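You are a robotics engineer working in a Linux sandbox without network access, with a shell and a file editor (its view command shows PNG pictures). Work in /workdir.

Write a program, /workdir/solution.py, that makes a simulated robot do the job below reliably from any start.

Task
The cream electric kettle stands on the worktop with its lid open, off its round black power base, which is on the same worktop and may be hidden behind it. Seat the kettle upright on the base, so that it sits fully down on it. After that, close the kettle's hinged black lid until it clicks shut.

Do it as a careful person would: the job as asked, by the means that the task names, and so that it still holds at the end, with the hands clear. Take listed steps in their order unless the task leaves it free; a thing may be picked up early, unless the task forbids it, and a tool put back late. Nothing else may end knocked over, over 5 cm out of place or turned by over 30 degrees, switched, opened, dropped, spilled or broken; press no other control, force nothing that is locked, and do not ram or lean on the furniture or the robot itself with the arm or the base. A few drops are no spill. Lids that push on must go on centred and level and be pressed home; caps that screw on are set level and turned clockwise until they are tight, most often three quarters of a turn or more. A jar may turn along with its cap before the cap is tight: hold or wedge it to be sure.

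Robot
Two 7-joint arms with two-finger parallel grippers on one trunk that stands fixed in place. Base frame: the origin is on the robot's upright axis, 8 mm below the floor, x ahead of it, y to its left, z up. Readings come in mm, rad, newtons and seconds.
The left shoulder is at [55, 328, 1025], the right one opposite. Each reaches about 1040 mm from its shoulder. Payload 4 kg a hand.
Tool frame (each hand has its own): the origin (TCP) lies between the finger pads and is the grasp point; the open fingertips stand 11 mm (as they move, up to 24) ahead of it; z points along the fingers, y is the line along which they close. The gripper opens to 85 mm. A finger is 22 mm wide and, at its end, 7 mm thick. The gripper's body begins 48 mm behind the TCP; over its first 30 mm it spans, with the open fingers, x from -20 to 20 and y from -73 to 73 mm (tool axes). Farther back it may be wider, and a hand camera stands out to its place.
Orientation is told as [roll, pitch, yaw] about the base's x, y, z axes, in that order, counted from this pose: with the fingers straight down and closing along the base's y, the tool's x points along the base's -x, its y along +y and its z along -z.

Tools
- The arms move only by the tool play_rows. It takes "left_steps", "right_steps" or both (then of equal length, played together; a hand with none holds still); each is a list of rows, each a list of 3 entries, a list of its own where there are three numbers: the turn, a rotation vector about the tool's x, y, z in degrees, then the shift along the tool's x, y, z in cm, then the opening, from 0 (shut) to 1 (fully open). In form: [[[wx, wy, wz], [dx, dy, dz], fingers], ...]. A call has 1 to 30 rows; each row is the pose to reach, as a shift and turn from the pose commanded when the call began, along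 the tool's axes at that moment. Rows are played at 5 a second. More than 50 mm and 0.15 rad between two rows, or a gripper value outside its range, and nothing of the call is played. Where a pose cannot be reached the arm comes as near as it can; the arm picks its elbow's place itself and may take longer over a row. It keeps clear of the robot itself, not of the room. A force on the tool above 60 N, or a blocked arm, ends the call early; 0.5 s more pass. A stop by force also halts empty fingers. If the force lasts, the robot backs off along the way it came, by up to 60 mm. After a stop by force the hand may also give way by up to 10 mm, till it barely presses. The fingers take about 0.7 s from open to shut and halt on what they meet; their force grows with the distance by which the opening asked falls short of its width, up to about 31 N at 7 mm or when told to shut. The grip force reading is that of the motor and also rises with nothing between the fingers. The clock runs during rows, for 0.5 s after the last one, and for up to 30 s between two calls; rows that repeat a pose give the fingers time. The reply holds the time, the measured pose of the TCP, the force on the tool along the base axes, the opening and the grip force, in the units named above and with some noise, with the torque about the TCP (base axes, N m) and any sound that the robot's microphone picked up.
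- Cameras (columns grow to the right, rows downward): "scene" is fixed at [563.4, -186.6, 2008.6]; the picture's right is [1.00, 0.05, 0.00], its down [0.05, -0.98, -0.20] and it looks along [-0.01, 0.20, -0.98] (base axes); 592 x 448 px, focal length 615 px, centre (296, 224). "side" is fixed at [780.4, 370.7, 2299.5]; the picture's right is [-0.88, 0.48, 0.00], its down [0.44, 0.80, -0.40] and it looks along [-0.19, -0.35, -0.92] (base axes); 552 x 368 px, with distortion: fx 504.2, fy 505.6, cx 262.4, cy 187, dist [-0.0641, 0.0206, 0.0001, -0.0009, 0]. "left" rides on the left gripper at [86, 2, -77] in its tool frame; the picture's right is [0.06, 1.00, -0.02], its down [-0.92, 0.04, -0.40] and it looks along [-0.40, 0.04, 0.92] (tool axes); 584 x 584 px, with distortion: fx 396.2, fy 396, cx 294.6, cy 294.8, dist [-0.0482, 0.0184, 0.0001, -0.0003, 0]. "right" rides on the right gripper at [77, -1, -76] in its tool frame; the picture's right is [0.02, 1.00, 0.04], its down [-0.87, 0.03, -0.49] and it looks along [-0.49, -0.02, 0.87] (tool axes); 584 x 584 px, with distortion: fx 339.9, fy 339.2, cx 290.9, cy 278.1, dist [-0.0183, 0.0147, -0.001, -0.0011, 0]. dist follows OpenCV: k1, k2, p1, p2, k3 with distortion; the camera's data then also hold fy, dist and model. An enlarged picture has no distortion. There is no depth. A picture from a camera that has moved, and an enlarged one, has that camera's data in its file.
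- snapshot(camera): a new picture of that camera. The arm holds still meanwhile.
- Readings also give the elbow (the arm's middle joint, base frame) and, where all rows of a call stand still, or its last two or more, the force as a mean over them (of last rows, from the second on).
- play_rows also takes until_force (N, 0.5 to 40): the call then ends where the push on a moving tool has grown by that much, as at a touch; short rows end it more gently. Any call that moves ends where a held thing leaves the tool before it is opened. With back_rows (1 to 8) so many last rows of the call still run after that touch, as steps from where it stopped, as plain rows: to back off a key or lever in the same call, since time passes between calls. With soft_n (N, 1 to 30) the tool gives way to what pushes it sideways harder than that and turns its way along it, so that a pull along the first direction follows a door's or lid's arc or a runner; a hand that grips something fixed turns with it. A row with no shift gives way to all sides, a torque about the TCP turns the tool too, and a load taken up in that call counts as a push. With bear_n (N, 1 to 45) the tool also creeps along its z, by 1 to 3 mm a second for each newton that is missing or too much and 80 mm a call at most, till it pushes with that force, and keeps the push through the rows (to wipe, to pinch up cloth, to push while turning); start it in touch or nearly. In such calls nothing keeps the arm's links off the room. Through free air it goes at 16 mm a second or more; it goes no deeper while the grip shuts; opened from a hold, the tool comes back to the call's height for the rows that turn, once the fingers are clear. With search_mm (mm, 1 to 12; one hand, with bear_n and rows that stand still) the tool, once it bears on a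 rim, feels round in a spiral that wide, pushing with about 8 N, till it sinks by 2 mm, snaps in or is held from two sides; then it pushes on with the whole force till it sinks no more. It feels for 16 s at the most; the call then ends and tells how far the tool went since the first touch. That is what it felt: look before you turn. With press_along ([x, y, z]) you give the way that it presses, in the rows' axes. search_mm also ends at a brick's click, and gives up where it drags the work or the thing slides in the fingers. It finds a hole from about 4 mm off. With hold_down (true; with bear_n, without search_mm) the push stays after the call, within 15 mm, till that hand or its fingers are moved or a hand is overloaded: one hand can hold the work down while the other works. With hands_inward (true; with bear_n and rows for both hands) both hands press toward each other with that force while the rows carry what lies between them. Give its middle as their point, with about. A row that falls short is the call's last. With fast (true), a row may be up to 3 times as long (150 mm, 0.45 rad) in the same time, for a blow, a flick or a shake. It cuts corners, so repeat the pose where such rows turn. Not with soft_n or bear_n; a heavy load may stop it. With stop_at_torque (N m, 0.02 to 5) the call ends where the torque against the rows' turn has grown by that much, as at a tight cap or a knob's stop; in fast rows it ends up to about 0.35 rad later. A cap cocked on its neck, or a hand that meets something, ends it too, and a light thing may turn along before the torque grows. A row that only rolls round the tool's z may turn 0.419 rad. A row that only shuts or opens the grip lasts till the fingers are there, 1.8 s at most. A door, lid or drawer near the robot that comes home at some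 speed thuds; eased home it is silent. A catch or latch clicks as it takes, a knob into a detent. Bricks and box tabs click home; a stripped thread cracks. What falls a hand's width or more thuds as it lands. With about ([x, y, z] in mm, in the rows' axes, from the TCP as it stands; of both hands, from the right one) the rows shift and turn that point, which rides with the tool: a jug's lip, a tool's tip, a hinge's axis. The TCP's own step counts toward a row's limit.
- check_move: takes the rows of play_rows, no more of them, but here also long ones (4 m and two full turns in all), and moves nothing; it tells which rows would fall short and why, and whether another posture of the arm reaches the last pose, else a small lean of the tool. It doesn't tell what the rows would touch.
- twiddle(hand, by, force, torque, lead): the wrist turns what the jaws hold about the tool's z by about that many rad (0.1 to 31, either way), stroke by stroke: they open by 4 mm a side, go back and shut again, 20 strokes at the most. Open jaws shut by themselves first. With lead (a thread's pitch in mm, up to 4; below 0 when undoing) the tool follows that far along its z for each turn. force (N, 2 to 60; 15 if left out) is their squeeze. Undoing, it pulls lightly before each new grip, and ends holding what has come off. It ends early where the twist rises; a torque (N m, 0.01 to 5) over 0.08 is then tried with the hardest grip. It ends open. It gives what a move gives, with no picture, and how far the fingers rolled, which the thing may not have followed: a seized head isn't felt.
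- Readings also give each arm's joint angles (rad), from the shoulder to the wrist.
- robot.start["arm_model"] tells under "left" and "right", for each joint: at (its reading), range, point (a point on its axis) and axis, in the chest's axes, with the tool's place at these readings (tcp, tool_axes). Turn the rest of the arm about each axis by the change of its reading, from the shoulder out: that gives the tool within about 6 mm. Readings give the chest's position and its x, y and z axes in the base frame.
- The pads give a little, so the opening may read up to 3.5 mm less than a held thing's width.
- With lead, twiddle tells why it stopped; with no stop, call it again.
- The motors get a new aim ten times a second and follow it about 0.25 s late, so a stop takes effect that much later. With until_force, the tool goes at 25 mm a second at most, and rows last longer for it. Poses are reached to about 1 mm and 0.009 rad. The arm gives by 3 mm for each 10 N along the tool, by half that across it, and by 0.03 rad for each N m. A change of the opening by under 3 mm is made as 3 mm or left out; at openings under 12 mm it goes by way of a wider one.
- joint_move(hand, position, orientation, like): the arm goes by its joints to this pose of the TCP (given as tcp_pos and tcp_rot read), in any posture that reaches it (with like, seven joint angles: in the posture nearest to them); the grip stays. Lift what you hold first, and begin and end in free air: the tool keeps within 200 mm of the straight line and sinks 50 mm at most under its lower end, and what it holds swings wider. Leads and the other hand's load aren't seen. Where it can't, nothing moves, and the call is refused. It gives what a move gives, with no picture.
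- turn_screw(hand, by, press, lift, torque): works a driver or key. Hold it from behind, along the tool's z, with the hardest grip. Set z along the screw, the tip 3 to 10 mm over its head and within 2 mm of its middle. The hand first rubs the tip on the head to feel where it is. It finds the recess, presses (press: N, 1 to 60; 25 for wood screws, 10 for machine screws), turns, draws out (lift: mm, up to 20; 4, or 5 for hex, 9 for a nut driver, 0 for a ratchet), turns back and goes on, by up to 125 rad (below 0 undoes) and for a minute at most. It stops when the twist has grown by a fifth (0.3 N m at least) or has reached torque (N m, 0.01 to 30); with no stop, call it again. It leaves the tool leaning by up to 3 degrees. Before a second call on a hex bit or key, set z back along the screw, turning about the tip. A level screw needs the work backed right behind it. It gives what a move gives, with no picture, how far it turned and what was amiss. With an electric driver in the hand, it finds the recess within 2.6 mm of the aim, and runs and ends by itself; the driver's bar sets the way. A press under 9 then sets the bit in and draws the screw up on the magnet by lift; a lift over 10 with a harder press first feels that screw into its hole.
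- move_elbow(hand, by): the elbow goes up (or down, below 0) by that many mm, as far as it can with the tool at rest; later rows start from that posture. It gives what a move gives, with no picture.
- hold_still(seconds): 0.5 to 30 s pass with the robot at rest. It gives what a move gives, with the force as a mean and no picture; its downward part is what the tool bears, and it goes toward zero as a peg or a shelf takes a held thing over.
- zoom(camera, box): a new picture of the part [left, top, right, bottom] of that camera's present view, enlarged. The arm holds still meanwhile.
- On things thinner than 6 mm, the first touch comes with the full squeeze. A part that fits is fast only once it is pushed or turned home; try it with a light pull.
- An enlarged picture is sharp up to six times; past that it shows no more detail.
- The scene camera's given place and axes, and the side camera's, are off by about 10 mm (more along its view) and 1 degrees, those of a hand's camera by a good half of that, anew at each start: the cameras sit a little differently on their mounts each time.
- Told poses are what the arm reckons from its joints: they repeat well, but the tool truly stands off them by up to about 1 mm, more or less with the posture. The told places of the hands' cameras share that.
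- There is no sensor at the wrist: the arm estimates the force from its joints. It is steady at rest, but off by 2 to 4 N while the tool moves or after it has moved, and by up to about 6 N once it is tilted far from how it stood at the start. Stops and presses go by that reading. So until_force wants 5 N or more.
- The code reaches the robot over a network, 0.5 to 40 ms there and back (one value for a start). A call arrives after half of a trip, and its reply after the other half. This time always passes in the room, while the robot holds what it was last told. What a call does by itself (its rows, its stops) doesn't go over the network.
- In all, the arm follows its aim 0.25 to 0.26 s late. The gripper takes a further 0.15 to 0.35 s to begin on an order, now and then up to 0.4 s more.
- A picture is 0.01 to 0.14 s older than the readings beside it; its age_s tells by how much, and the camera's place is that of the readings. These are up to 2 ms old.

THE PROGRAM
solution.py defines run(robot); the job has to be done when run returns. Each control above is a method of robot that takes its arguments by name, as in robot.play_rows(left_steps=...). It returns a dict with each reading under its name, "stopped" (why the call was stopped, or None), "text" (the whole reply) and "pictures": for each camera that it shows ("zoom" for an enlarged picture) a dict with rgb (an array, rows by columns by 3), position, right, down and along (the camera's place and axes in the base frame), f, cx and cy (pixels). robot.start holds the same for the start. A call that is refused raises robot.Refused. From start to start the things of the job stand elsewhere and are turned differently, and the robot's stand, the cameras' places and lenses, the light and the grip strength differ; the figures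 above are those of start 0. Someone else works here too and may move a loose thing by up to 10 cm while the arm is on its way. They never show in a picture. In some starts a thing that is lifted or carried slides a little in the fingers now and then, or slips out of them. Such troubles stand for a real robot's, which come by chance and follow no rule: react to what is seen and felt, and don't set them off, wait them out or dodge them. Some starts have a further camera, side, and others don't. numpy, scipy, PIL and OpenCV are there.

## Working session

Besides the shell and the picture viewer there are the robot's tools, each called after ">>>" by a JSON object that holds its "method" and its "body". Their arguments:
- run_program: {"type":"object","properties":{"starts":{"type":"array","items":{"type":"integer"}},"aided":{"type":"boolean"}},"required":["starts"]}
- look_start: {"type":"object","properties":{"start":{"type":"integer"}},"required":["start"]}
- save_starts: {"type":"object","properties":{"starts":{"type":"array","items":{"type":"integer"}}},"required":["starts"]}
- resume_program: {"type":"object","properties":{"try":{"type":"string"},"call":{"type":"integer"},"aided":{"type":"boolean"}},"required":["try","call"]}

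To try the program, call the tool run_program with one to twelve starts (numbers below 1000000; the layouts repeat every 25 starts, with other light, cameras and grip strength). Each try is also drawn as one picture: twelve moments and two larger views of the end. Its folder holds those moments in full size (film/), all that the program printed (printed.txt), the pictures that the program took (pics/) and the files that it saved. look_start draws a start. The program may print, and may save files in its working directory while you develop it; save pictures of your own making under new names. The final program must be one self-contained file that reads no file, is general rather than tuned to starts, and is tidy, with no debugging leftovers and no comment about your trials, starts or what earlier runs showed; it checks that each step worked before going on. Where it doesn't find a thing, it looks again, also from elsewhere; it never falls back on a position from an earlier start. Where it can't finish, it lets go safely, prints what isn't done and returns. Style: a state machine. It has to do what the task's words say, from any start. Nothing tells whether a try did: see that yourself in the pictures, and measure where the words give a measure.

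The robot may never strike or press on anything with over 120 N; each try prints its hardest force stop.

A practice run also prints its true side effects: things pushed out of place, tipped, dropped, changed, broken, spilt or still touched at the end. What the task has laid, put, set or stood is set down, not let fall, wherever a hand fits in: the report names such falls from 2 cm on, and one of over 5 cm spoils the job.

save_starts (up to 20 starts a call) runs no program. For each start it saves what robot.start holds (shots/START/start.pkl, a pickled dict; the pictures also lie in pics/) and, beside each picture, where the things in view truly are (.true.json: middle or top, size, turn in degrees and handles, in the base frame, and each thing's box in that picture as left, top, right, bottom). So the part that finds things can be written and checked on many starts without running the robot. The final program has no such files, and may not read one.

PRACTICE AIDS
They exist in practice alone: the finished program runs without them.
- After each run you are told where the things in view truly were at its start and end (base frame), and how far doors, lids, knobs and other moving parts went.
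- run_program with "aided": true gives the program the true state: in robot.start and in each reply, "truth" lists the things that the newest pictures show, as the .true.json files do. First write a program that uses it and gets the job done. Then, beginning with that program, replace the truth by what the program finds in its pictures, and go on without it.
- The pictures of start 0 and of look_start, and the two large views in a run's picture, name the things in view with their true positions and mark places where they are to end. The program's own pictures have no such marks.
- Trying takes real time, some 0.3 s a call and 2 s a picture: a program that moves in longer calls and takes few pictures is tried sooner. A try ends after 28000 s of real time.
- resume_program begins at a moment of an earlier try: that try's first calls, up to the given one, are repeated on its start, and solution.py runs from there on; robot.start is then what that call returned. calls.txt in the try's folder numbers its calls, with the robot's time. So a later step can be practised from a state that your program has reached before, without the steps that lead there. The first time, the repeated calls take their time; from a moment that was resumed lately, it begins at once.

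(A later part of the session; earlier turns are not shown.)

>>> {"method": "run_program", "body": {"starts": [780037,773631,731740,254315,28897,80536,480023,258684,452957,998369,810333,129997]}}

```text
start 780037: the program ran to its end; ended at 257 s after 177 calls; force stops 0; side effects: none; picture: runs/064_start780037/film.png
truly, at the start (base frame, mm): kettle middle [625.0, 57.0, 1000.0], turned 165.0 degrees; kettle base top [914.0, 51.0, 919.0], turned 56.0 degrees; kettle lid middle [604.0, 62.0, 1159.0], turned to 82.0 degrees (shut 0.0, open 82.0); sponge middle [548.0, 289.0, 919.0]; towel warmer door middle [702.0, -372.0, 1102.0], turned to 0.0 degrees (shut 0.0, open 110.0); kettle switch middle [627.0, 157.0, 925.0], turned to -0.0 degrees (shut 0.0, open 14.0); towel warmer switch middle [705.0, -521.0, 937.0], turned to -7.0 degrees (shut -7.0, open 7.0)
truly, at the end (base frame, mm): kettle middle [883.0, 48.0, 1016.0], turned -174.0 degrees; kettle base top [914.0, 51.0, 919.0], turned 56.0 degrees; kettle lid middle [911.0, 50.0, 1117.0], turned to -0.0 degrees (shut 0.0, open 82.0); towel warmer door middle [702.0, -372.0, 1102.0], turned to 0.0 degrees (shut 0.0, open 110.0); sponge middle [548.0, 289.0, 919.0]; dish cloth middle [859.0, -369.0, 1243.0], its own corners [[723.0, -235.0, 1244.0], [724.0, -496.0, 1244.0], [987.0, -498.0, 1244.0], [986.0, -238.0, 1245.0]], 100% lying open
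truly, parts that move: kettle lid turns from 0 (shut) to 82 (open) degrees: 82 at the start, -0 to 82 on the way, -0 at the end; towel warmer door turns from 0 (shut) to 110 (open) degrees: 0 at the start, 0 to 0 on the way, 0 at the end; kettle switch turns from 0 (shut) to 14 (open) degrees: -0 at the start, -0 to -0 on the way, 0 at the end; towel warmer switch turns from -7 (shut) to 7 (open) degrees: -7 at the start, -7 to -7 on the way, -7 at the end; soap dispenser pump slides from 0 (shut) to 13 (open) mm: -0 at the start, -0 to -0 on the way, -0 at the end
The kettle is seated on its base.
The lid is shut.

start 773631: the program ran to its end; ended at 255 s after 173 calls; force stops 0; side effects: none; picture: runs/064_start773631/film.png
truly, at the start (base frame, mm): kettle middle [593.0, 49.0, 1010.0], turned -155.0 degrees; kettle base top [869.0, 56.0, 929.0], turned 4.0 degrees; kettle lid middle [574.0, 40.0, 1168.0], turned to 82.0 degrees (shut 0.0, open 82.0); sponge middle [605.0, 230.0, 928.0]; kettle switch middle [531.0, 127.0, 934.0], turned to 0.0 degrees (shut 0.0, open 14.0); towel warmer door middle [729.0, -365.0, 1111.0], turned to 0.0 degrees (shut 0.0, open 110.0); towel warmer switch middle [741.0, -513.0, 946.0], turned to -7.0 degrees (shut -7.0, open 7.0)
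truly, at the end (base frame, mm): kettle middle [842.0, 44.0, 1026.0], turned -156.0 degrees; kettle base top [869.0, 56.0, 929.0], turned 4.0 degrees; kettle lid middle [868.0, 55.0, 1127.0], turned to -0.0 degrees (shut 0.0, open 82.0); towel warmer door middle [729.0, -365.0, 1111.0], turned to 0.0 degrees (shut 0.0, open 110.0); sponge middle [605.0, 230.0, 928.0]
truly, parts that move: kettle lid turns from 0 (shut) to 82 (open) degrees: 82 at the start, -0 to 82 on the way, -0 at the end; kettle switch turns from 0 (shut) to 14 (open) degrees: 0 at the start, 0 to 0 on the way, 0 at the end; towel warmer door turns from 0 (shut) to 110 (open) degrees: 0 at the start, 0 to 0 on the way, 0 at the end; towel warmer switch turns from -7 (shut) to 7 (open) degrees: -7 at the start, -7 to -7 on the way, -7 at the end; soap dispenser pump slides from 0 (shut) to 13 (open) mm: -0 at the start, -0 to -0 on the way, -0 at the end; tap spout turns from 0 (shut) to 60 (open) degrees: 0 at the start, 0 to 0 on the way, 0 at the end
The kettle is seated on its base.
The lid is shut.

start 731740: the program ran to its end; ended at 441 s after 225 calls; force stops 0; side effects: none; picture: runs/064_start731740/film.png
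truly, at the start (base frame, mm): kettle middle [684.0, 9.0, 1003.0], turned 13.0 degrees; kettle base top [896.0, -47.0, 922.0], turned 179.0 degrees; kettle lid middle [705.0, 14.0, 1162.0], turned to 82.0 degrees (shut 0.0, open 82.0); towel warmer door middle [685.0, -426.0, 1104.0], turned to 0.0 degrees (shut 0.0, open 110.0); sponge middle [652.0, 196.0, 922.0]
truly, at the end (base frame, mm): kettle middle [642.0, 24.0, 1003.0], turned 123.0 degrees; kettle base top [882.0, -16.0, 922.0], turned 166.0 degrees; kettle lid middle [629.0, 42.0, 1162.0], turned to 81.8 degrees (shut 0.0, open 82.0); towel warmer door middle [685.0, -426.0, 1104.0], turned to 0.0 degrees (shut 0.0, open 110.0); sponge middle [652.0, 196.0, 922.0]; dish cloth middle [841.0, -436.0, 1246.0], its own corners [[717.0, -291.0, 1247.0], [697.0, -551.0, 1247.0], [958.0, -575.0, 1246.0], [979.0, -315.0, 1248.0]], 100% lying open
truly, parts that move: kettle lid turns from 0 (shut) to 82 (open) degrees: 82 at the start, 81.8 to 82 on the way, 81.8 at the end; towel warmer door turns from 0 (shut) to 110 (open) degrees: 0 at the start, 0 to 0 on the way, 0 at the end; kettle switch turns from 0 (shut) to 14 (open) degrees: -0 at the start, -0 to -0 on the way, 0 at the end; soap dispenser pump slides from 0 (shut) to 12 (open) mm: -0 at the start, -0 to -0 on the way, -0 at the end
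Setback in clear_cord: the cord lies across the seat and does not give way
Not done: the kettle is not seated on its base.
Not done: the lid has not clicked shut.

start 254315: the program ran to its end; ended at 444 s after 262 calls; force stops 0; side effects: none; picture: runs/064_start254315/film.png
truly, at the start (base frame, mm): kettle middle [684.0, 9.0, 1003.0], turned 13.0 degrees; kettle base top [896.0, -47.0, 922.0], turned 179.0 degrees; kettle lid middle [705.0, 14.0, 1162.0], turned to 82.0 degrees (shut 0.0, open 82.0); towel warmer door middle [685.0, -426.0, 1104.0], turned to 0.0 degrees (shut 0.0, open 110.0); sponge middle [652.0, 196.0, 922.0]
truly, at the end (base frame, mm): kettle middle [638.0, 24.0, 1003.0], turned 122.0 degrees; kettle base top [880.0, -13.0, 922.0], turned 165.0 degrees; kettle lid middle [626.0, 42.0, 1162.0], turned to 81.9 degrees (shut 0.0, open 82.0); towel warmer door middle [685.0, -426.0, 1104.0], turned to 0.0 degrees (shut 0.0, open 110.0); sponge middle [652.0, 196.0, 922.0]; dish cloth middle [841.0, -436.0, 1246.0], its own corners [[717.0, -291.0, 1247.0], [697.0, -551.0, 1247.0], [958.0, -575.0, 1246.0], [979.0, -315.0, 1248.0]], 100% lying open
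truly, parts that move: kettle lid turns from 0 (shut) to 82 (open) degrees: 82 at the start, 81.8 to 82 on the way, 81.9 at the end; towel warmer door turns from 0 (shut) to 110 (open) degrees: 0 at the start, 0 to 0 on the way, 0 at the end; kettle switch turns from 0 (shut) to 14 (open) degrees: -0 at the start, -0 to -0 on the way, 0 at the end; soap dispenser pump slides from 0 (shut) to 12 (open) mm: -0 at the start, -0 to -0 on the way, -0 at the end
Setback in clear_cord: the cord lies across the seat and does not give way
Not done: the kettle is not seated on its base.
Not done: the lid has not clicked shut.

start 28897: the program ran to its end; ended at 249 s after 163 calls; force stops 0; side effects: none; picture: runs/064_start28897/film.png
truly, at the start (base frame, mm): kettle middle [629.0, 78.0, 1012.0], turned 21.0 degrees; kettle base top [903.0, 111.0, 931.0], turned -63.0 degrees; kettle lid middle [649.0, 86.0, 1170.0], turned to 82.0 degrees (shut 0.0, open 82.0); towel warmer door middle [727.0, -329.0, 1113.0], turned to 0.0 degrees (shut 0.0, open 110.0); sponge middle [579.0, 247.0, 930.0]; towel warmer switch middle [740.0, -478.0, 948.0], turned to -7.0 degrees (shut -7.0, open 7.0); dish cloth middle [883.0, -316.0, 1255.0], its own corners [[738.0, -192.0, 1255.0], [757.0, -451.0, 1255.0], [1019.0, -436.0, 1255.0], [1001.0, -177.0, 1257.0]], 100% lying open; top right counter drawer middle [748.0, -355.0, 792.0], slid to 0.0 (shut 0.0, open 475.0); kettle switch middle [686.0, -4.0, 936.0], turned to -0.0 degrees (shut 0.0, open 14.0)
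truly, at the end (base frame, mm): kettle middle [888.0, 139.0, 1028.0], turned 124.0 degrees; kettle base top [903.0, 111.0, 931.0], turned -63.0 degrees; kettle lid middle [903.0, 116.0, 1129.0], turned to -0.0 degrees (shut 0.0, open 82.0); towel warmer door middle [727.0, -329.0, 1113.0], turned to 0.0 degrees (shut 0.0, open 110.0); sponge middle [579.0, 247.0, 930.0]
truly, parts that move: kettle lid turns from 0 (shut) to 82 (open) degrees: 82 at the start, -0 to 82 on the way, -0 at the end; towel warmer door turns from 0 (shut) to 110 (open) degrees: 0 at the start, 0 to 0 on the way, 0 at the end; towel warmer switch turns from -7 (shut) to 7 (open) degrees: -7 at the start, -7 to -7 on the way, -7 at the end; top right counter drawer slides from 0 (shut) to 475 (open) mm: 0 at the start, 0 to 0 on the way, 0 at the end; kettle switch turns from 0 (shut) to 14 (open) degrees: -0 at the start, -0 to -0 on the way, 0 at the end; soap dispenser pump slides from 0 (shut) to 14 (open) mm: -0 at the start, -0 to -0 on the way, -0 at the end; tap spout turns from 0 (shut) to 60 (open) degrees: 0 at the start, 0 to 0 on the way, 0 at the end
The kettle is seated on its base.
The lid is shut.

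start 80536: the program ran to its end; ended at 249 s after 160 calls; force stops 0; side effects: none; picture: runs/064_start80536/film.png
truly, at the start (base frame, mm): kettle middle [574.0, 3.0, 1011.0], turned -151.0 degrees; kettle base top [853.0, -27.0, 929.0], turned -2.0 degrees; kettle lid middle [555.0, -8.0, 1169.0], turned to 82.0 degrees (shut 0.0, open 82.0); towel warmer door middle [669.0, -431.0, 1112.0], turned to 0.0 degrees (shut 0.0, open 110.0); sponge middle [566.0, 188.0, 929.0]; kettle switch middle [507.0, 76.0, 935.0], turned to 0.0 degrees (shut 0.0, open 14.0)
truly, at the end (base frame, mm): kettle middle [826.0, -45.0, 1027.0], turned -147.0 degrees; kettle base top [853.0, -27.0, 929.0], turned -2.0 degrees; kettle lid middle [850.0, -30.0, 1127.0], turned to -0.0 degrees (shut 0.0, open 82.0); towel warmer door middle [669.0, -431.0, 1112.0], turned to 0.0 degrees (shut 0.0, open 110.0); sponge middle [566.0, 188.0, 929.0]; dish cloth middle [825.0, -436.0, 1253.0], its own corners [[696.0, -296.0, 1254.0], [684.0, -556.0, 1254.0], [947.0, -570.0, 1254.0], [958.0, -311.0, 1256.0]], 100% lying open
truly, parts that move: kettle lid turns from 0 (shut) to 82 (open) degrees: 82 at the start, -0 to 82 on the way, -0 at the end; towel warmer door turns from 0 (shut) to 110 (open) degrees: 0 at the start, 0 to 0 on the way, 0 at the end; kettle switch turns from 0 (shut) to 14 (open) degrees: 0 at the start, 0 to 0 on the way, 0 at the end; towel warmer switch turns from -7 (shut) to 7 (open) degrees: -7 at the start, -7 to -7 on the way, -7 at the end; soap dispenser pump slides from 0 (shut) to 12 (open) mm: -0 at the start, -0 to -0 on the way, -0 at the end
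The kettle is seated on its base.
The lid is shut.

start 480023: the program ran to its end; ended at 244 s after 157 calls; force stops 0; side effects: none; picture: runs/064_start480023/film.png
truly, at the start (base frame, mm): kettle middle [581.0, -120.0, 1011.0], turned -145.0 degrees; kettle base top [833.0, -145.0, 929.0], turned -7.0 degrees; kettle lid middle [564.0, -133.0, 1169.0], turned to 82.0 degrees (shut 0.0, open 82.0); towel warmer door middle [613.0, -531.0, 1112.0], turned to 0.0 degrees (shut 0.0, open 110.0); sponge middle [581.0, 118.0, 929.0]; kettle switch middle [506.0, -55.0, 935.0], turned to -0.0 degrees (shut 0.0, open 14.0)
truly, at the end (base frame, mm): kettle middle [805.0, -158.0, 1027.0], turned -156.0 degrees; kettle base top [833.0, -145.0, 929.0], turned -7.0 degrees; kettle lid middle [831.0, -147.0, 1128.0], turned to -0.0 degrees (shut 0.0, open 82.0); towel warmer door middle [613.0, -531.0, 1112.0], turned to 0.0 degrees (shut 0.0, open 110.0); sponge middle [581.0, 118.0, 929.0]; dish cloth middle [769.0, -550.0, 1254.0], its own corners [[652.0, -399.0, 1254.0], [618.0, -657.0, 1254.0], [878.0, -695.0, 1254.0], [912.0, -437.0, 1256.0]], 100% lying open
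truly, parts that move: kettle lid turns from 0 (shut) to 82 (open) degrees: 82 at the start, -0 to 82 on the way, -0 at the end; towel warmer door turns from 0 (shut) to 110 (open) degrees: 0 at the start, 0 to 0 on the way, 0 at the end; kettle switch turns from 0 (shut) to 14 (open) degrees: -0 at the start, -0 to -0 on the way, 0 at the end; top right counter drawer slides from 0 (shut) to 475 (open) mm: 0 at the start, 0 to 0 on the way, 0 at the end; soap dispenser pump slides from 0 (shut) to 13 (open) mm: -0 at the start, -0 to -0 on the way, -0 at the end
The kettle is seated on its base.
The lid is shut.

start 258684: the program ran to its end; ended at 332 s after 205 calls; force stops 0; side effects: none; picture: runs/064_start258684/film.png
truly, at the start (base frame, mm): kettle middle [678.0, -47.0, 1018.0], turned -10.0 degrees; kettle base top [911.0, -56.0, 936.0], turned -79.0 degrees; kettle lid middle [700.0, -50.0, 1176.0], turned to 82.0 degrees (shut 0.0, open 82.0); sponge middle [561.0, 149.0, 936.0]; towel warmer door middle [711.0, -463.0, 1119.0], turned to 0.0 degrees (shut 0.0, open 110.0); kettle switch middle [686.0, -146.0, 942.0], turned to 0.0 degrees (shut 0.0, open 14.0)
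truly, at the end (base frame, mm): kettle middle [889.0, -32.0, 1034.0], turned 132.0 degrees; kettle lid middle [908.0, -53.0, 1135.0], turned to -0.0 degrees (shut 0.0, open 82.0); towel warmer door middle [711.0, -463.0, 1119.0], turned to 0.0 degrees (shut 0.0, open 110.0); sponge middle [561.0, 149.0, 936.0]
truly, parts that move: kettle lid turns from 0 (shut) to 82 (open) degrees: 82 at the start, 0 to 82 on the way, -0 at the end; towel warmer door turns from 0 (shut) to 110 (open) degrees: 0 at the start, 0 to 0 on the way, 0 at the end; kettle switch turns from 0 (shut) to 14 (open) degrees: 0 at the start, 0 to 0 on the way, 0 at the end; soap dispenser pump slides from 0 (shut) to 14 (open) mm: -0 at the start, -0 to -0 on the way, -0 at the end
The kettle is seated on its base.
The lid is shut.

start 452957: the program ran to its end; ended at 266 s after 168 calls; force stops 0; side effects: none; picture: runs/064_start452957/film.png
truly, at the start (base frame, mm): kettle middle [644.0, -56.0, 1016.0], turned 175.0 degrees; kettle base top [865.0, -79.0, 935.0], turned -3.0 degrees; kettle lid middle [622.0, -54.0, 1175.0], turned to 82.0 degrees (shut 0.0, open 82.0); towel warmer door middle [670.0, -477.0, 1117.0], turned to 0.0 degrees (shut 0.0, open 110.0); sponge middle [576.0, 145.0, 935.0]; towel warmer switch middle [662.0, -626.0, 952.0], turned to -7.0 degrees (shut -7.0, open 7.0); dish cloth middle [826.0, -487.0, 1259.0], its own corners [[700.0, -343.0, 1260.0], [682.0, -603.0, 1260.0], [945.0, -624.0, 1259.0], [963.0, -365.0, 1261.0]], 100% lying open; top right counter drawer middle [687.0, -506.0, 796.0], slid to 0.0 (shut 0.0, open 475.0); kettle switch middle [629.0, 43.0, 940.0], turned to -0.0 degrees (shut 0.0, open 14.0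)
truly, at the end (base frame, mm): kettle middle [840.0, -59.0, 1032.0], turned 141.0 degrees; kettle base top [865.0, -79.0, 935.0], turned -3.0 degrees; kettle lid middle [861.0, -77.0, 1133.0], turned to -0.0 degrees (shut 0.0, open 82.0); towel warmer door middle [670.0, -477.0, 1117.0], turned to 0.0 degrees (shut 0.0, open 110.0); sponge middle [576.0, 145.0, 935.0]
truly, parts that move: kettle lid turns from 0 (shut) to 82 (open) degrees: 82 at the start, -0 to 82 on the way, -0 at the end; towel warmer door turns from 0 (shut) to 110 (open) degrees: 0 at the start, 0 to 0 on the way, 0 at the end; towel warmer switch turns from -7 (shut) to 7 (open) degrees: -7 at the start, -7 to -7 on the way, -7 at the end; top right counter drawer slides from 0 (shut) to 475 (open) mm: 0 at the start, 0 to 0 on the way, 0 at the end; kettle switch turns from 0 (shut) to 14 (open) degrees: -0 at the start, -0 to -0 on the way, 0 at the end; soap dispenser pump slides from 0 (shut) to 14 (open) mm: -0 at the start, -0 to -0 on the way, -0 at the end
The kettle is seated on its base.
The lid is shut.

start 998369: the program ran to its end; ended at 435 s after 278 calls; force stops 0; side effects: none; picture: runs/064_start998369/film.png
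truly, at the start (base frame, mm): kettle middle [586.0, 73.0, 1000.0], turned 10.0 degrees; kettle base top [831.0, 103.0, 919.0], turned 6.0 degrees; kettle lid middle [607.0, 77.0, 1159.0], turned to 82.0 degrees (shut 0.0, open 82.0); sponge middle [584.0, 294.0, 919.0]; towel warmer door middle [700.0, -321.0, 1102.0], turned to 0.0 degrees (shut 0.0, open 110.0); towel warmer switch middle [716.0, -470.0, 937.0], turned to -7.0 degrees (shut -7.0, open 7.0)
truly, at the end (base frame, mm): kettle middle [806.0, 119.0, 1016.0], turned 151.0 degrees; kettle base top [832.0, 102.0, 919.0], turned 6.0 degrees; kettle lid middle [830.0, 105.0, 1117.0], turned to -0.0 degrees (shut 0.0, open 82.0); towel warmer door middle [700.0, -321.0, 1102.0], turned to 0.0 degrees (shut 0.0, open 110.0); sponge middle [584.0, 294.0, 919.0]; dish cloth middle [856.0, -306.0, 1243.0], its own corners [[710.0, -184.0, 1244.0], [732.0, -443.0, 1244.0], [994.0, -424.0, 1244.0], [972.0, -165.0, 1245.0]], 100% lying open
truly, parts that move: kettle lid turns from 0 (shut) to 82 (open) degrees: 82 at the start, -0 to 82 on the way, -0 at the end; towel warmer door turns from 0 (shut) to 110 (open) degrees: 0 at the start, 0 to 0 on the way, 0 at the end; towel warmer switch turns from -7 (shut) to 7 (open) degrees: -7 at the start, -7 to -7 on the way, -7 at the end; tap spout turns from 0 (shut) to 60 (open) degrees: 0 at the start, 0 to 0 on the way, 0 at the end; kettle switch turns from 0 (shut) to 14 (open) degrees: 0 at the start, 0 to 0 on the way, 0 at the end; soap dispenser pump slides from 0 (shut) to 13 (open) mm: -0 at the start, -0 to -0 on the way, -0 at the end
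Setback in carry: the kettle slid too far in the hand
The kettle is seated on its base.
The lid is shut.

start 810333: the program ran to its end; ended at 260 s after 173 calls; force stops 0; side effects: none; picture: runs/064_start810333/film.png
truly, at the start (base frame, mm): kettle middle [579.0, -15.0, 1005.0], turned 166.0 degrees; kettle base top [850.0, -46.0, 924.0], turned -4.0 degrees; kettle lid middle [558.0, -11.0, 1163.0], turned to 82.0 degrees (shut 0.0, open 82.0); towel warmer door middle [649.0, -442.0, 1106.0], turned to 0.0 degrees (shut 0.0, open 110.0); sponge middle [599.0, 182.0, 923.0]; kettle switch middle [579.0, 84.0, 929.0], turned to -0.0 degrees (shut 0.0, open 14.0)
truly, at the end (base frame, mm): kettle middle [818.0, -50.0, 1021.0], turned -174.0 degrees; kettle base top [850.0, -46.0, 924.0], turned -4.0 degrees; kettle lid middle [846.0, -47.0, 1122.0], turned to -0.0 degrees (shut 0.0, open 82.0); towel warmer door middle [649.0, -442.0, 1106.0], turned to 0.0 degrees (shut 0.0, open 110.0); sponge middle [599.0, 182.0, 923.0]; dish cloth middle [805.0, -454.0, 1248.0], its own corners [[681.0, -308.0, 1248.0], [660.0, -568.0, 1248.0], [921.0, -593.0, 1248.0], [943.0, -334.0, 1250.0]], 100% lying open
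truly, parts that move: kettle lid turns from 0 (shut) to 82 (open) degrees: 82 at the start, -0 to 82 on the way, -0 at the end; towel warmer door turns from 0 (shut) to 110 (open) degrees: 0 at the start, 0 to 0 on the way, 0 at the end; kettle switch turns from 0 (shut) to 14 (open) degrees: -0 at the start, -0 to -0 on the way, 0 at the end; tap spout turns from 0 (shut) to 60 (open) degrees: 0 at the start, 0 to 0 on the way, 0 at the end; top right counter drawer slides from 0 (shut) to 475 (open) mm: 0 at the start, 0 to 0 on the way, 0 at the end; soap dispenser pump slides from 0 (shut) to 13 (open) mm: -0 at the start, -0 to -0 on the way, -0 at the end
The kettle is seated on its base.
The lid is shut.

start 129997: the program ran to its end; ended at 254 s after 170 calls; force stops 0; side effects: none; picture: runs/064_start129997/film.png
truly, at the start (base frame, mm): kettle middle [629.0, 78.0, 1012.0], turned 21.0 degrees; kettle base top [903.0, 111.0, 931.0], turned -63.0 degrees; kettle lid middle [649.0, 86.0, 1170.0], turned to 82.0 degrees (shut 0.0, open 82.0); towel warmer door middle [727.0, -329.0, 1113.0], turned to 0.0 degrees (shut 0.0, open 110.0); sponge middle [579.0, 247.0, 930.0]; towel warmer switch middle [740.0, -478.0, 948.0], turned to -7.0 degrees (shut -7.0, open 7.0); dish cloth middle [883.0, -316.0, 1255.0], its own corners [[738.0, -192.0, 1255.0], [757.0, -451.0, 1255.0], [1019.0, -436.0, 1255.0], [1001.0, -177.0, 1257.0]], 100% lying open; top right counter drawer middle [748.0, -355.0, 792.0], slid to 0.0 (shut 0.0, open 475.0); kettle switch middle [686.0, -4.0, 936.0], turned to -0.0 degrees (shut 0.0, open 14.0)
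truly, at the end (base frame, mm): kettle middle [886.0, 138.0, 1028.0], turned 123.0 degrees; kettle base top [903.0, 111.0, 931.0], turned -63.0 degrees; kettle lid middle [901.0, 114.0, 1129.0], turned to -0.0 degrees (shut 0.0, open 82.0); towel warmer door middle [727.0, -329.0, 1113.0], turned to 0.0 degrees (shut 0.0, open 110.0); sponge middle [579.0, 247.0, 930.0]
truly, parts that move: kettle lid turns from 0 (shut) to 82 (open) degrees: 82 at the start, -0 to 82 on the way, -0 at the end; towel warmer door turns from 0 (shut) to 110 (open) degrees: 0 at the start, 0 to 0 on the way, 0 at the end; towel warmer switch turns from -7 (shut) to 7 (open) degrees: -7 at the start, -7 to -7 on the way, -7 at the end; top right counter drawer slides from 0 (shut) to 475 (open) mm: 0 at the start, 0 to 0 on the way, 0 at the end; kettle switch turns from 0 (shut) to 14 (open) degrees: -0 at the start, -0 to -0 on the way, 0 at the end; soap dispenser pump slides from 0 (shut) to 14 (open) mm: -0 at the start, -0 to -0 on the way, -0 at the end; tap spout turns from 0 (shut) to 60 (open) degrees: 0 at the start, 0 to 0 on the way, 0 at the end
The kettle is seated on its base.
The lid is shut.
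```

```bash
cd /workdir && ls src && wc -l src/* && cat mk.sh && ls runs/064_start731740 runs/064_start731740/pics | head -80
```

```text
a_head.py
b_shape.py
c_arm.py
d_sight.py
e_plan.py
f_job.py
   76 src/a_head.py
  103 src/b_shape.py
  178 src/c_arm.py
  358 src/d_sight.py
  242 src/e_plan.py
  372 src/f_job.py
 1329 total
#!/bin/bash
# mk.sh [trace|crutch]
cd /workdir; cat src/a_head.py src/b_shape.py src/c_arm.py src/d_sight.py src/e_plan.py src/f_job.py > solution.py
[ "$1" = trace ] && cat dev/trace.py >> solution.py
[ "$1" = crutch ] && sed 's/^CRUTCH=False/CRUTCH=True/' dev/trace.py >> solution.py
python3 -c "import ast;ast.parse(open('solution.py').read())"; wc -l solution.py
runs/064_start731740:
calls.txt
film
film.png
pics
printed.txt
solution.py

runs/064_start731740/pics:
000_left.json
000_left.png
000_right.json
000_right.png
000_scene.json
000_scene.png
014_zoom.json
014_zoom.png
015_zoom.json
015_zoom.png
016_zoom.json
016_zoom.png
025_zoom.json
025_zoom.png
026_zoom.json
026_zoom.png
027_zoom.json
027_zoom.png
043_zoom.json
043_zoom.png
044_zoom.json
044_zoom.png
045_zoom.json
045_zoom.png
055_zoom.json
055_zoom.png
056_zoom.json
056_zoom.png
057_zoom.json
057_zoom.png
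059_zoom.json
059_zoom.png
060_zoom.json
060_zoom.png
061_zoom.json
061_zoom.png
064_zoom.json
064_zoom.png
065_zoom.json
065_zoom.png
066_zoom.json
066_zoom.png
068_zoom.json
068_zoom.png
069_zoom.json
069_zoom.png
070_zoom.json
070_zoom.png
076_zoom.json
076_zoom.png
077_zoom.json
077_zoom.png
078_zoom.json
078_zoom.png
080_zoom.json
080_zoom.png
081_zoom.json
081_zoom.png
082_zoom.json
082_zoom.png
085_zoom.json
085_zoom.png
086_zoom.json
086_zoom.png
087_zoom.json
087_zoom.png
089_zoom.json
089_zoom.png
090_zoom.json
090_zoom.png
091_zoom.json
```

View /workdir/runs/064_start731740/film.png

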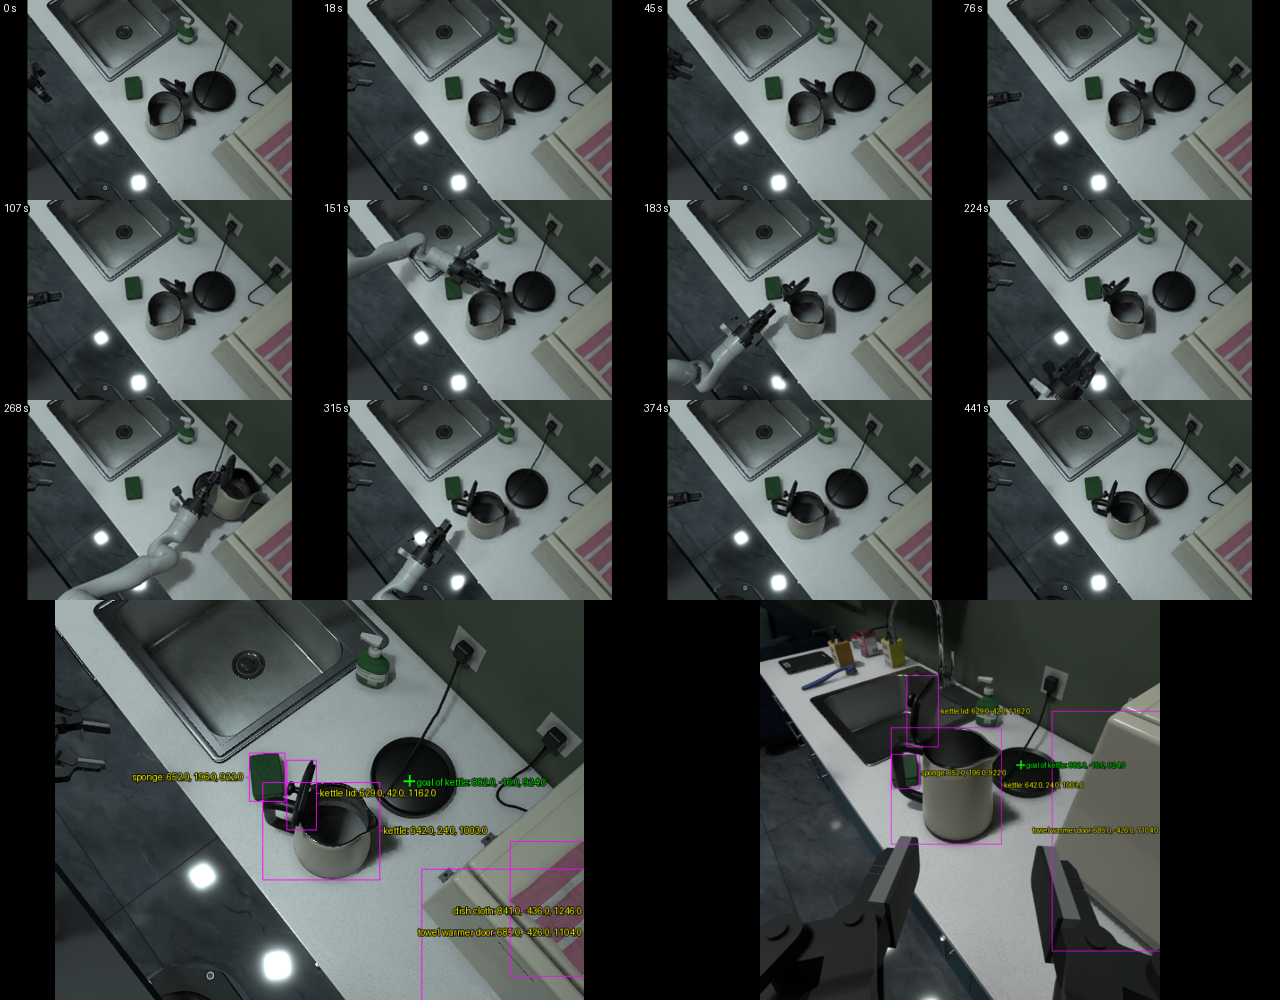

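```bash
cd /workdir && cat src/a_head.py src/b_shape.py src/c_arm.py
```

```text
"""Seat the electric kettle on its power base, then click its lid shut.

The kettle and the base are found by fitting their outlines to the pictures of
all cameras.  The kettle is carried by the top bar of its handle with one finger
through the loop, which holds it level.  Lengths are in mm, angles in degrees
(joint angles in rad), places in the robot's base frame.
"""
import itertools
from collections import namedtuple

import cv2
import numpy as np
from scipy.linalg import block_diag
from scipy.ndimage import gaussian_filter1d, map_coordinates, maximum_filter
from scipy.spatial import ConvexHull
from scipy.spatial.transform import Rotation

UP = np.array([0.0, 0.0, 1.0])


class Setback(Exception):
    """A step did not work out."""


# ---------------------------------------------------------------- geometry

def unit(v):
    return v / np.maximum(np.linalg.norm(v, axis=-1, keepdims=True), 1e-9)


def wrap(angle):
    return (angle + 180.0) % 360.0 - 180.0


def frame(place=(0, 0, 0), yaw=0.0, pitch=0.0, roll=0.0):
    """A 4 x 4 pose."""
    pose = np.eye(4)
    pose[:3, :3] = Rotation.from_euler("ZYX", [yaw, pitch, roll], degrees=True).as_matrix()
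    pose[:3, 3] = place
    return pose


def angles(pose):
    """Yaw, pitch and roll of a pose."""
    return Rotation.from_matrix(pose[:3, :3]).as_euler("ZYX", degrees=True)


def apply(pose, points):
    return np.asarray(points, float) @ pose[:3, :3].T + pose[:3, 3]


def shifted(pose, by):
    return frame(by) @ pose


def between(a, b, share):
    turn = angles(a) + share * wrap(angles(b) - angles(a))
    return frame(a[:3, 3] + share * (b[:3, 3] - a[:3, 3]), *turn)


def apart(a, b):
    """Distance and angle between two poses."""
    turn = Rotation.from_matrix(a[:3, :3].T @ b[:3, :3]).magnitude()
    return np.linalg.norm(a[:3, 3] - b[:3, 3]), np.degrees(turn)


def steps(a, b, length, angle):
    """How many steps of at most that length and angle lead from a to b."""
    distance, turn = apart(a, b)
    return max(1, int(np.ceil(max(distance / length, turn / angle))))


def lean(pose):
    return np.degrees(np.arccos(np.clip(pose[2, 2], -1.0, 1.0)))


# ------------------------------------------------------------------ shapes

# The kettle's frame has its origin in the middle of the foot and x toward the handle.
# The lid's frame has its origin in the hinge.  Profiles list (radius, height).
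BASE_PROFILE = [(89.7, 1.5), (90, 22.5)]
FOOT_PROFILE = [(77.8, 2), (77.8, 15)]
BODY_PROFILE = [(78.5, 16.5), (77.3, 40), (73, 90), (68, 140), (59.5, 195.8)]
MOUTH_PROFILE = [(58.5, 195.5), (58.5, 196.3)]
LID_PROFILE = [(53.2, -6), (59, -1.2), (57.8, 2.2), (45.7, 5.7), (20, 9)]
KNOB_PROFILE = [(11.2, 19.5), (11.2, 25.5), (8.5, 27.5)]
HANDLE_LINE = [(60, 177.5, 11.5), (84.5, 180, 11.8), (102.5, 179.7, 11.8), (115, 171, 11.8), (121.2, 158, 11.6),
               (124, 115, 11.1), (126.4, 71, 10.6), (122, 56.7, 10.6), (111, 46.5, 10.7),
               (72.5, 35.8, 11)]  # x, z, half thickness
HANDLE_WIDTH = 22.2
HINGE = (61.6, 0.0, 199.0)
LID_MIDDLE, LID_FRONT, KNOB_MIDDLE = -61.3, -102.3, -75.0
SWITCH_BEARING, SWITCH_BOX = -60.0, [(96.7, 125.6), (-12.4, 12.4), (21, 24)]
SPOUT = [(-88, 9, 201), (-88, 9, 194), (-34, 51, 198), (-34, 51, 190), (-65, 12, 160)]

TOP_BAR, TOE = np.array([87.0, 0.0, 179.5]), np.array([-77.0, 0.0, 0.0])
LID_OPEN, LID_RESTING = 82.0, 3.0
SEAT_HEIGHT, RIM_HEIGHT = 16.2, 24.0

BASE, KETTLE, LID = range(3)
DARK, VAGUE, PALE = -1, 0, 1

Layout = namedtuple("Layout", "base kettle lid")  # the base's place, the kettle's pose, the lid's angle


def frames(layout):
    """The poses of base, kettle and lid."""
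    return np.array([frame(layout.base), layout.kettle, layout.kettle @ frame(HINGE, pitch=layout.lid)])


def lathe(profile, x=0.0, sides=48):
    turn = np.linspace(0, 2 * np.pi, sides, endpoint=False)
    return np.vstack([np.column_stack([x + r * np.cos(turn), r * np.sin(turn), np.full(sides, z)])
                      for r, z in profile])


def handle_pieces():
    line = np.array([(x, 0, z) for x, z, _ in HANDLE_LINE], float)
    along = unit(np.diff(line, axis=0))
    across = np.cross(unit(np.vstack([along[:1], along]) + np.vstack([along, along[-1:]])), (0, 1, 0))
    circle = lathe([(1, 0)], sides=16)
    rings = [middle + circle[:, :1] * half * out + circle * (0, HANDLE_WIDTH / 2, 0)
             for middle, out, (_, _, half) in zip(line, across, HANDLE_LINE)]
    return [np.vstack(pair) for pair in zip(rings, rings[1:])]


class Shapes:
    """Base, kettle and lid as convex pieces, each with an owner and a shade."""

    def __init__(self):
        switch = apply(frame(yaw=SWITCH_BEARING), list(itertools.product(*SWITCH_BOX)))
        pieces = [(BASE, DARK, lathe(BASE_PROFILE)),
                  (KETTLE, DARK, lathe(FOOT_PROFILE)),
                  (KETTLE, PALE, lathe(BODY_PROFILE)),
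                  (KETTLE, PALE, lathe(MOUTH_PROFILE)),
                  (KETTLE, VAGUE, np.vstack([SPOUT, np.multiply(SPOUT, (1, -1, 1))])),
                  (KETTLE, DARK, switch),
                  *[(KETTLE, DARK, piece) for piece in handle_pieces()],
                  (LID, DARK, np.maximum(lathe(LID_PROFILE, LID_MIDDLE), (LID_FRONT, -np.inf, -np.inf))),
                  (LID, DARK, lathe(KNOB_PROFILE, KNOB_MIDDLE, 16))]
        owners, shades, corners = zip(*pieces)
        faces = [np.unique(ConvexHull(points).equations.round(4), axis=0) for points in corners]
        self.owner, self.shade = np.array(owners), np.array(shades)
        self.corners, self.faces = np.vstack(corners), faces
        self.piece = np.repeat(np.arange(len(pieces)), [len(points) for points in corners])

    def placed(self, layout):
        """All corners in the base frame."""
        corners = np.empty_like(self.corners)
        for owner, pose in enumerate(frames(layout)):
            own = self.owner[self.piece] == owner
            corners[own] = apply(pose, self.corners[own])
        return corners

    def first_hit(self, layout, owners, eye, rays):
        """For each ray, the piece that it meets first and how far along; infinity where none."""
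        poses = frames(layout)
        hits = np.full((len(self.faces), len(rays)), np.inf)
        for piece in np.flatnonzero(np.isin(self.owner, owners)):
            pose, faces = poses[self.owner[piece]], self.faces[piece]
            normals = faces[:, :3] @ pose[:3, :3].T
            slope = normals @ rays.T + 1e-12
            along = -(normals @ (eye - pose[:3, 3]) + faces[:, 3])[:, None] / slope
            enter = np.where(slope < 0, along, 0.0).max(axis=0)
            leave = np.where(slope > 0, along, np.inf).min(axis=0)
            hits[piece] = np.where(enter < leave, enter, np.inf)
        return hits.argmin(axis=0), hits.min(axis=0)


def kettle_balls(layout):
    """Balls (x, y, z, radius) that fill the kettle."""
    body = np.array([(0, 0, 40, 82), (0, 0, 80, 76), (0, 0, 120, 72), (0, 0, 160, 72), (-72, 0, 188, 26)]
                    + [(x, 0, z, 18) for x, z, _ in HANDLE_LINE], float)
    lid = np.array([(x, y, 4, 22) for x in (-28, -61, -94) for y in (-40, 0, 40)] + [(KNOB_MIDDLE, 0, 20, 14)])
    for balls, pose in zip((body, lid), frames(layout)[KETTLE:]):
        balls[:, :3] = apply(pose, balls[:, :3])
    return np.vstack([body, lid])


# -------------------------------------------------------------------- arms

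# Hand poses have x along the fingers, y across the jaws and z toward the camera.
TOOL_AXES = np.array([[0.0, 0.0, 1.0], [0.0, -1.0, 0.0], [1.0, 0.0, 0.0]])
TOOL_AT_ZERO = np.diag([-1.0, 1.0, -1.0])
FULL_OPENING = 85.0
HAND_BALLS = np.array([
    (-70, 0, 0, 26), (-105, 0, 0, 42), (-155, 0, 0, 48), (-205, 0, 0, 48), (-255, 0, 0, 50),
    (-309, 0, 0, 58), (-120, 0, -50, 26), (-165, 22, 58, 30), (-165, -22, 58, 30),
    (-85, 0, 86, 28)], float)
WEIGHTS = np.array([19.4, 19.6, 11.7, 9.3])  # N, lumped at elbow, wrist, TCP and kettle


def ball_joint(turn, sign):
    """A rotation as three turns about z, y and z; the middle one has the given sign."""
    return (np.arctan2(sign * turn[1, 2], sign * turn[0, 2]), sign * np.arccos(np.clip(turn[2, 2], -1.0, 1.0)),
            np.arctan2(sign * turn[2, 1], -sign * turn[2, 0]))


class Arm:
    """One arm: its kinematics, its bulk and its moves."""

    def __init__(self, robot, side):
        self.robot, self.side = robot, side
        self.sign = 1.0 if side == "left" else -1.0
        model = robot.start["arm_model"][side]
        chest = frame(robot.start["chest position"])
        chest[:3, :3] = np.transpose(robot.start["chest axes"])
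        self.at = np.array(model["at"])
        self.range = np.array(model["range"])
        self.points = apply(chest, model["point"])
        self.axes = unit(np.array(model["axis"]) @ chest[:3, :3].T)
        self.hand = frame(apply(chest, model["tcp"]))
        self.hand[:3, :3] = chest[:3, :3] @ np.transpose(model["tool_axes"]) @ TOOL_AXES
        self.shoulder, elbow, wrist = self.points[[1, 3, 5]]
        self.upper = np.linalg.norm(elbow - self.shoulder)
        self.fore = np.linalg.norm(wrist - elbow)
        self.hand_length = np.linalg.norm(self.hand[:3, 3] - wrist)
        self.reply = robot.start
        self.opening = min(self.width, FULL_OPENING)
        self.aim, self.swung = self.pose, 0

    @property
    def pose(self):
        pose = frame(self.reply[self.side + "_tcp_pos"])
        turn = Rotation.from_euler("xyz", self.reply[self.side + "_tcp_rot"]).as_matrix()
        pose[:3, :3] = turn @ TOOL_AT_ZERO @ TOOL_AXES
        return pose

    @property
    def joints(self):
        return np.array(self.reply[self.side + "_joint angles"])

    @property
    def width(self):
        return self.reply[self.side + "_grip_width"]

    @property
    def load(self):
        return -self.reply[self.side + "_wrist_force"][2]

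    @property
    def clicked(self):
        return "click" in str(self.reply.get("heard"))

    def forward(self, joints):
        """The hand's pose, and the joints' places and axes, at these angles."""
        chain, places, axes = np.eye(4), [], []
        turns = Rotation.from_rotvec(self.axes * (joints - self.at)[:, None]).as_matrix()
        for point, axis, turn in zip(self.points, self.axes, turns):
            places.append(apply(chain, point))
            axes.append(chain[:3, :3] @ axis)
            link = np.eye(4)
            link[:3, :3], link[:3, 3] = turn, point - turn @ point
            chain = chain @ link
        return chain @ self.hand, np.array(places), np.array(axes)

    def spare_reach(self, pose):
        wrist = apply(pose, (-self.hand_length, 0, 0))
        return self.upper + self.fore - np.linalg.norm(wrist - self.shoulder)

    def posture(self, pose, swing=0.0):
        """Joint angles for a hand pose, or None; the elbow is on top, or swung aside by `swing`."""
        wrist = apply(pose, (-self.hand_length, 0, 0)) - self.shoulder
        for _ in range(3):
            span = min(np.linalg.norm(wrist), self.upper + self.fore - 1.0)
            cosine = (span ** 2 - self.upper ** 2 - self.fore ** 2) / (2 * self.upper * self.fore)
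            bend = np.arccos(np.clip(cosine, -1.0, 1.0))
            rise = np.arctan2(self.fore * np.sin(bend), self.upper + self.fore * np.cos(bend))
            bearing, stoop = np.arctan2(wrist[1], wrist[0]), np.arctan2(np.hypot(*wrist[:2]), wrist[2]) - rise
            upper = Rotation.from_rotvec(np.radians(swing) * unit(wrist)) * Rotation.from_euler("ZY", [bearing, stoop])
            joints = np.array([*ball_joint(upper.as_matrix(), np.sign(stoop)), bend, 0.0, 0.0, 0.0])
            joints[[0, 2]] *= np.sign([self.axes[0] @ UP, self.axes[2] @ (self.points[3] - self.shoulder)])
            straight, _, axes = self.forward(joints)
            basis = np.column_stack([np.cross(axes[5], axes[4]), axes[5], axes[4]])
            joints[4:] = ball_joint(basis.T @ pose[:3, :3] @ straight[:3, :3].T @ basis, -1.0)
            joints[6] *= np.sign(axes[6] @ axes[4])
            miss = pose[:3, 3] - self.forward(joints)[0][:3, 3]
            wrist = wrist + miss
        inside = np.all(joints > self.range[:, 0] + 0.1) and np.all(joints < self.range[:, 1] - 0.1)
        return joints if inside and np.linalg.norm(miss) < 3.0 else None

    def shoulder_torque(self, joints, kettle):
        """What the shoulder's motor bears (N m) in this posture, with the kettle at that place."""
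        hand, places, axes = self.forward(joints)
        levers = np.array([places[3], places[5], hand[:3, 3], kettle]) - places[1]
        return abs(np.cross(WEIGHTS @ levers, UP) @ axes[1]) / 1000.0

    def balls(self, joints=None):
        """Balls (x, y, z, radius) that fill the fingers, the hand and the arm."""
        hand, places, _ = self.forward(self.joints if joints is None else joints)
        half = self.width / 2
        finger = np.array([(10, half + 4, 0, 14), (-8, half + 5, 0, 15),
                           (-30, half + 14, 0, 19), (-60, half / 2 + 33, 0, 25)])
        balls = np.vstack([finger, finger * (1, -1, 1, 1), HAND_BALLS])
        balls[:, :3] = apply(hand, balls[:, :3])
        links = np.vstack([np.linspace(places[1], places[3], 7), np.linspace(places[3], places[5], 6)])
        return np.vstack([balls, np.column_stack([links, np.full(len(links), 55.0)])])

    def rows(self, poses):
        """Rows of play_rows that lead through these hand poses."""
        rows = []
        for pose in poses:
            step = np.linalg.inv(self.aim) @ pose
            turn = TOOL_AXES @ Rotation.from_matrix(step[:3, :3]).as_rotvec(degrees=True)
            shift = TOOL_AXES @ step[:3, 3] / 10.0
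            rows.append([turn.tolist(), shift.tolist(), self.opening / FULL_OPENING])
        return rows

    def note(self, reply, aim):
        """Take in the reply to a move; tell whether the move ran to its end."""
        self.reply = reply
        done = not reply["stopped"] and "out of reach" not in reply["text"]
        self.aim = aim if done else self.pose
        return done

    def follow(self, poses, **options):
        for first in range(0, len(poses), 30):
            part = poses[first:first + 30]
            reply = self.robot.play_rows(**{self.side + "_steps": self.rows(part)}, **options)
            if not self.note(reply, part[-1]):
                return False
        return True

    def glide(self, goal, pace=12.0, about=np.eye(4), **options):
        """Move with a soft start and end, so that the frame `about` of the hand goes straight."""
        a, b = self.aim @ about, goal @ about
        count = steps(a, b, pace, pace / 3) + 1
        shares = (1 - np.cos(np.pi * np.arange(1, count + 1) / count)) / 2
        back = np.linalg.inv(about)
        return self.follow([between(a, b, share) @ back for share in shares], **options)

    def grip(self, opening):
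        self.opening = opening
        self.follow([self.aim] * 3)

    def hop(self, pose, joints):
        """A short move by the joints, into the given posture."""
        turn = Rotation.from_matrix(pose[:3, :3] @ TOOL_AXES @ TOOL_AT_ZERO).as_euler("xyz")
        reply = self.robot.joint_move(hand=self.side, position=pose[:3, 3].tolist(),
                                      orientation=turn.tolist(), like=joints.tolist())
        if not self.note(reply, pose):
            raise Setback("the %s arm was stopped on its way" % self.side)

    def swing(self, angle):
        """Swing the elbow to this angle with the hand at rest, unless the wrist would have to flip."""
        goal, self.swung = self.posture(self.aim, angle), angle
        change = np.inf if goal is None else np.abs(goal - self.joints).max()
        if change < 2.4:
            for joints in np.linspace(self.joints, goal, 1 + round(change / 0.25))[1:]:
                self.hop(self.aim, joints)

    def brace(self):
        """Renew the elbow's swing, which the arm lets creep back as it moves."""
        if self.swung:
            self.swing(self.swung)
```

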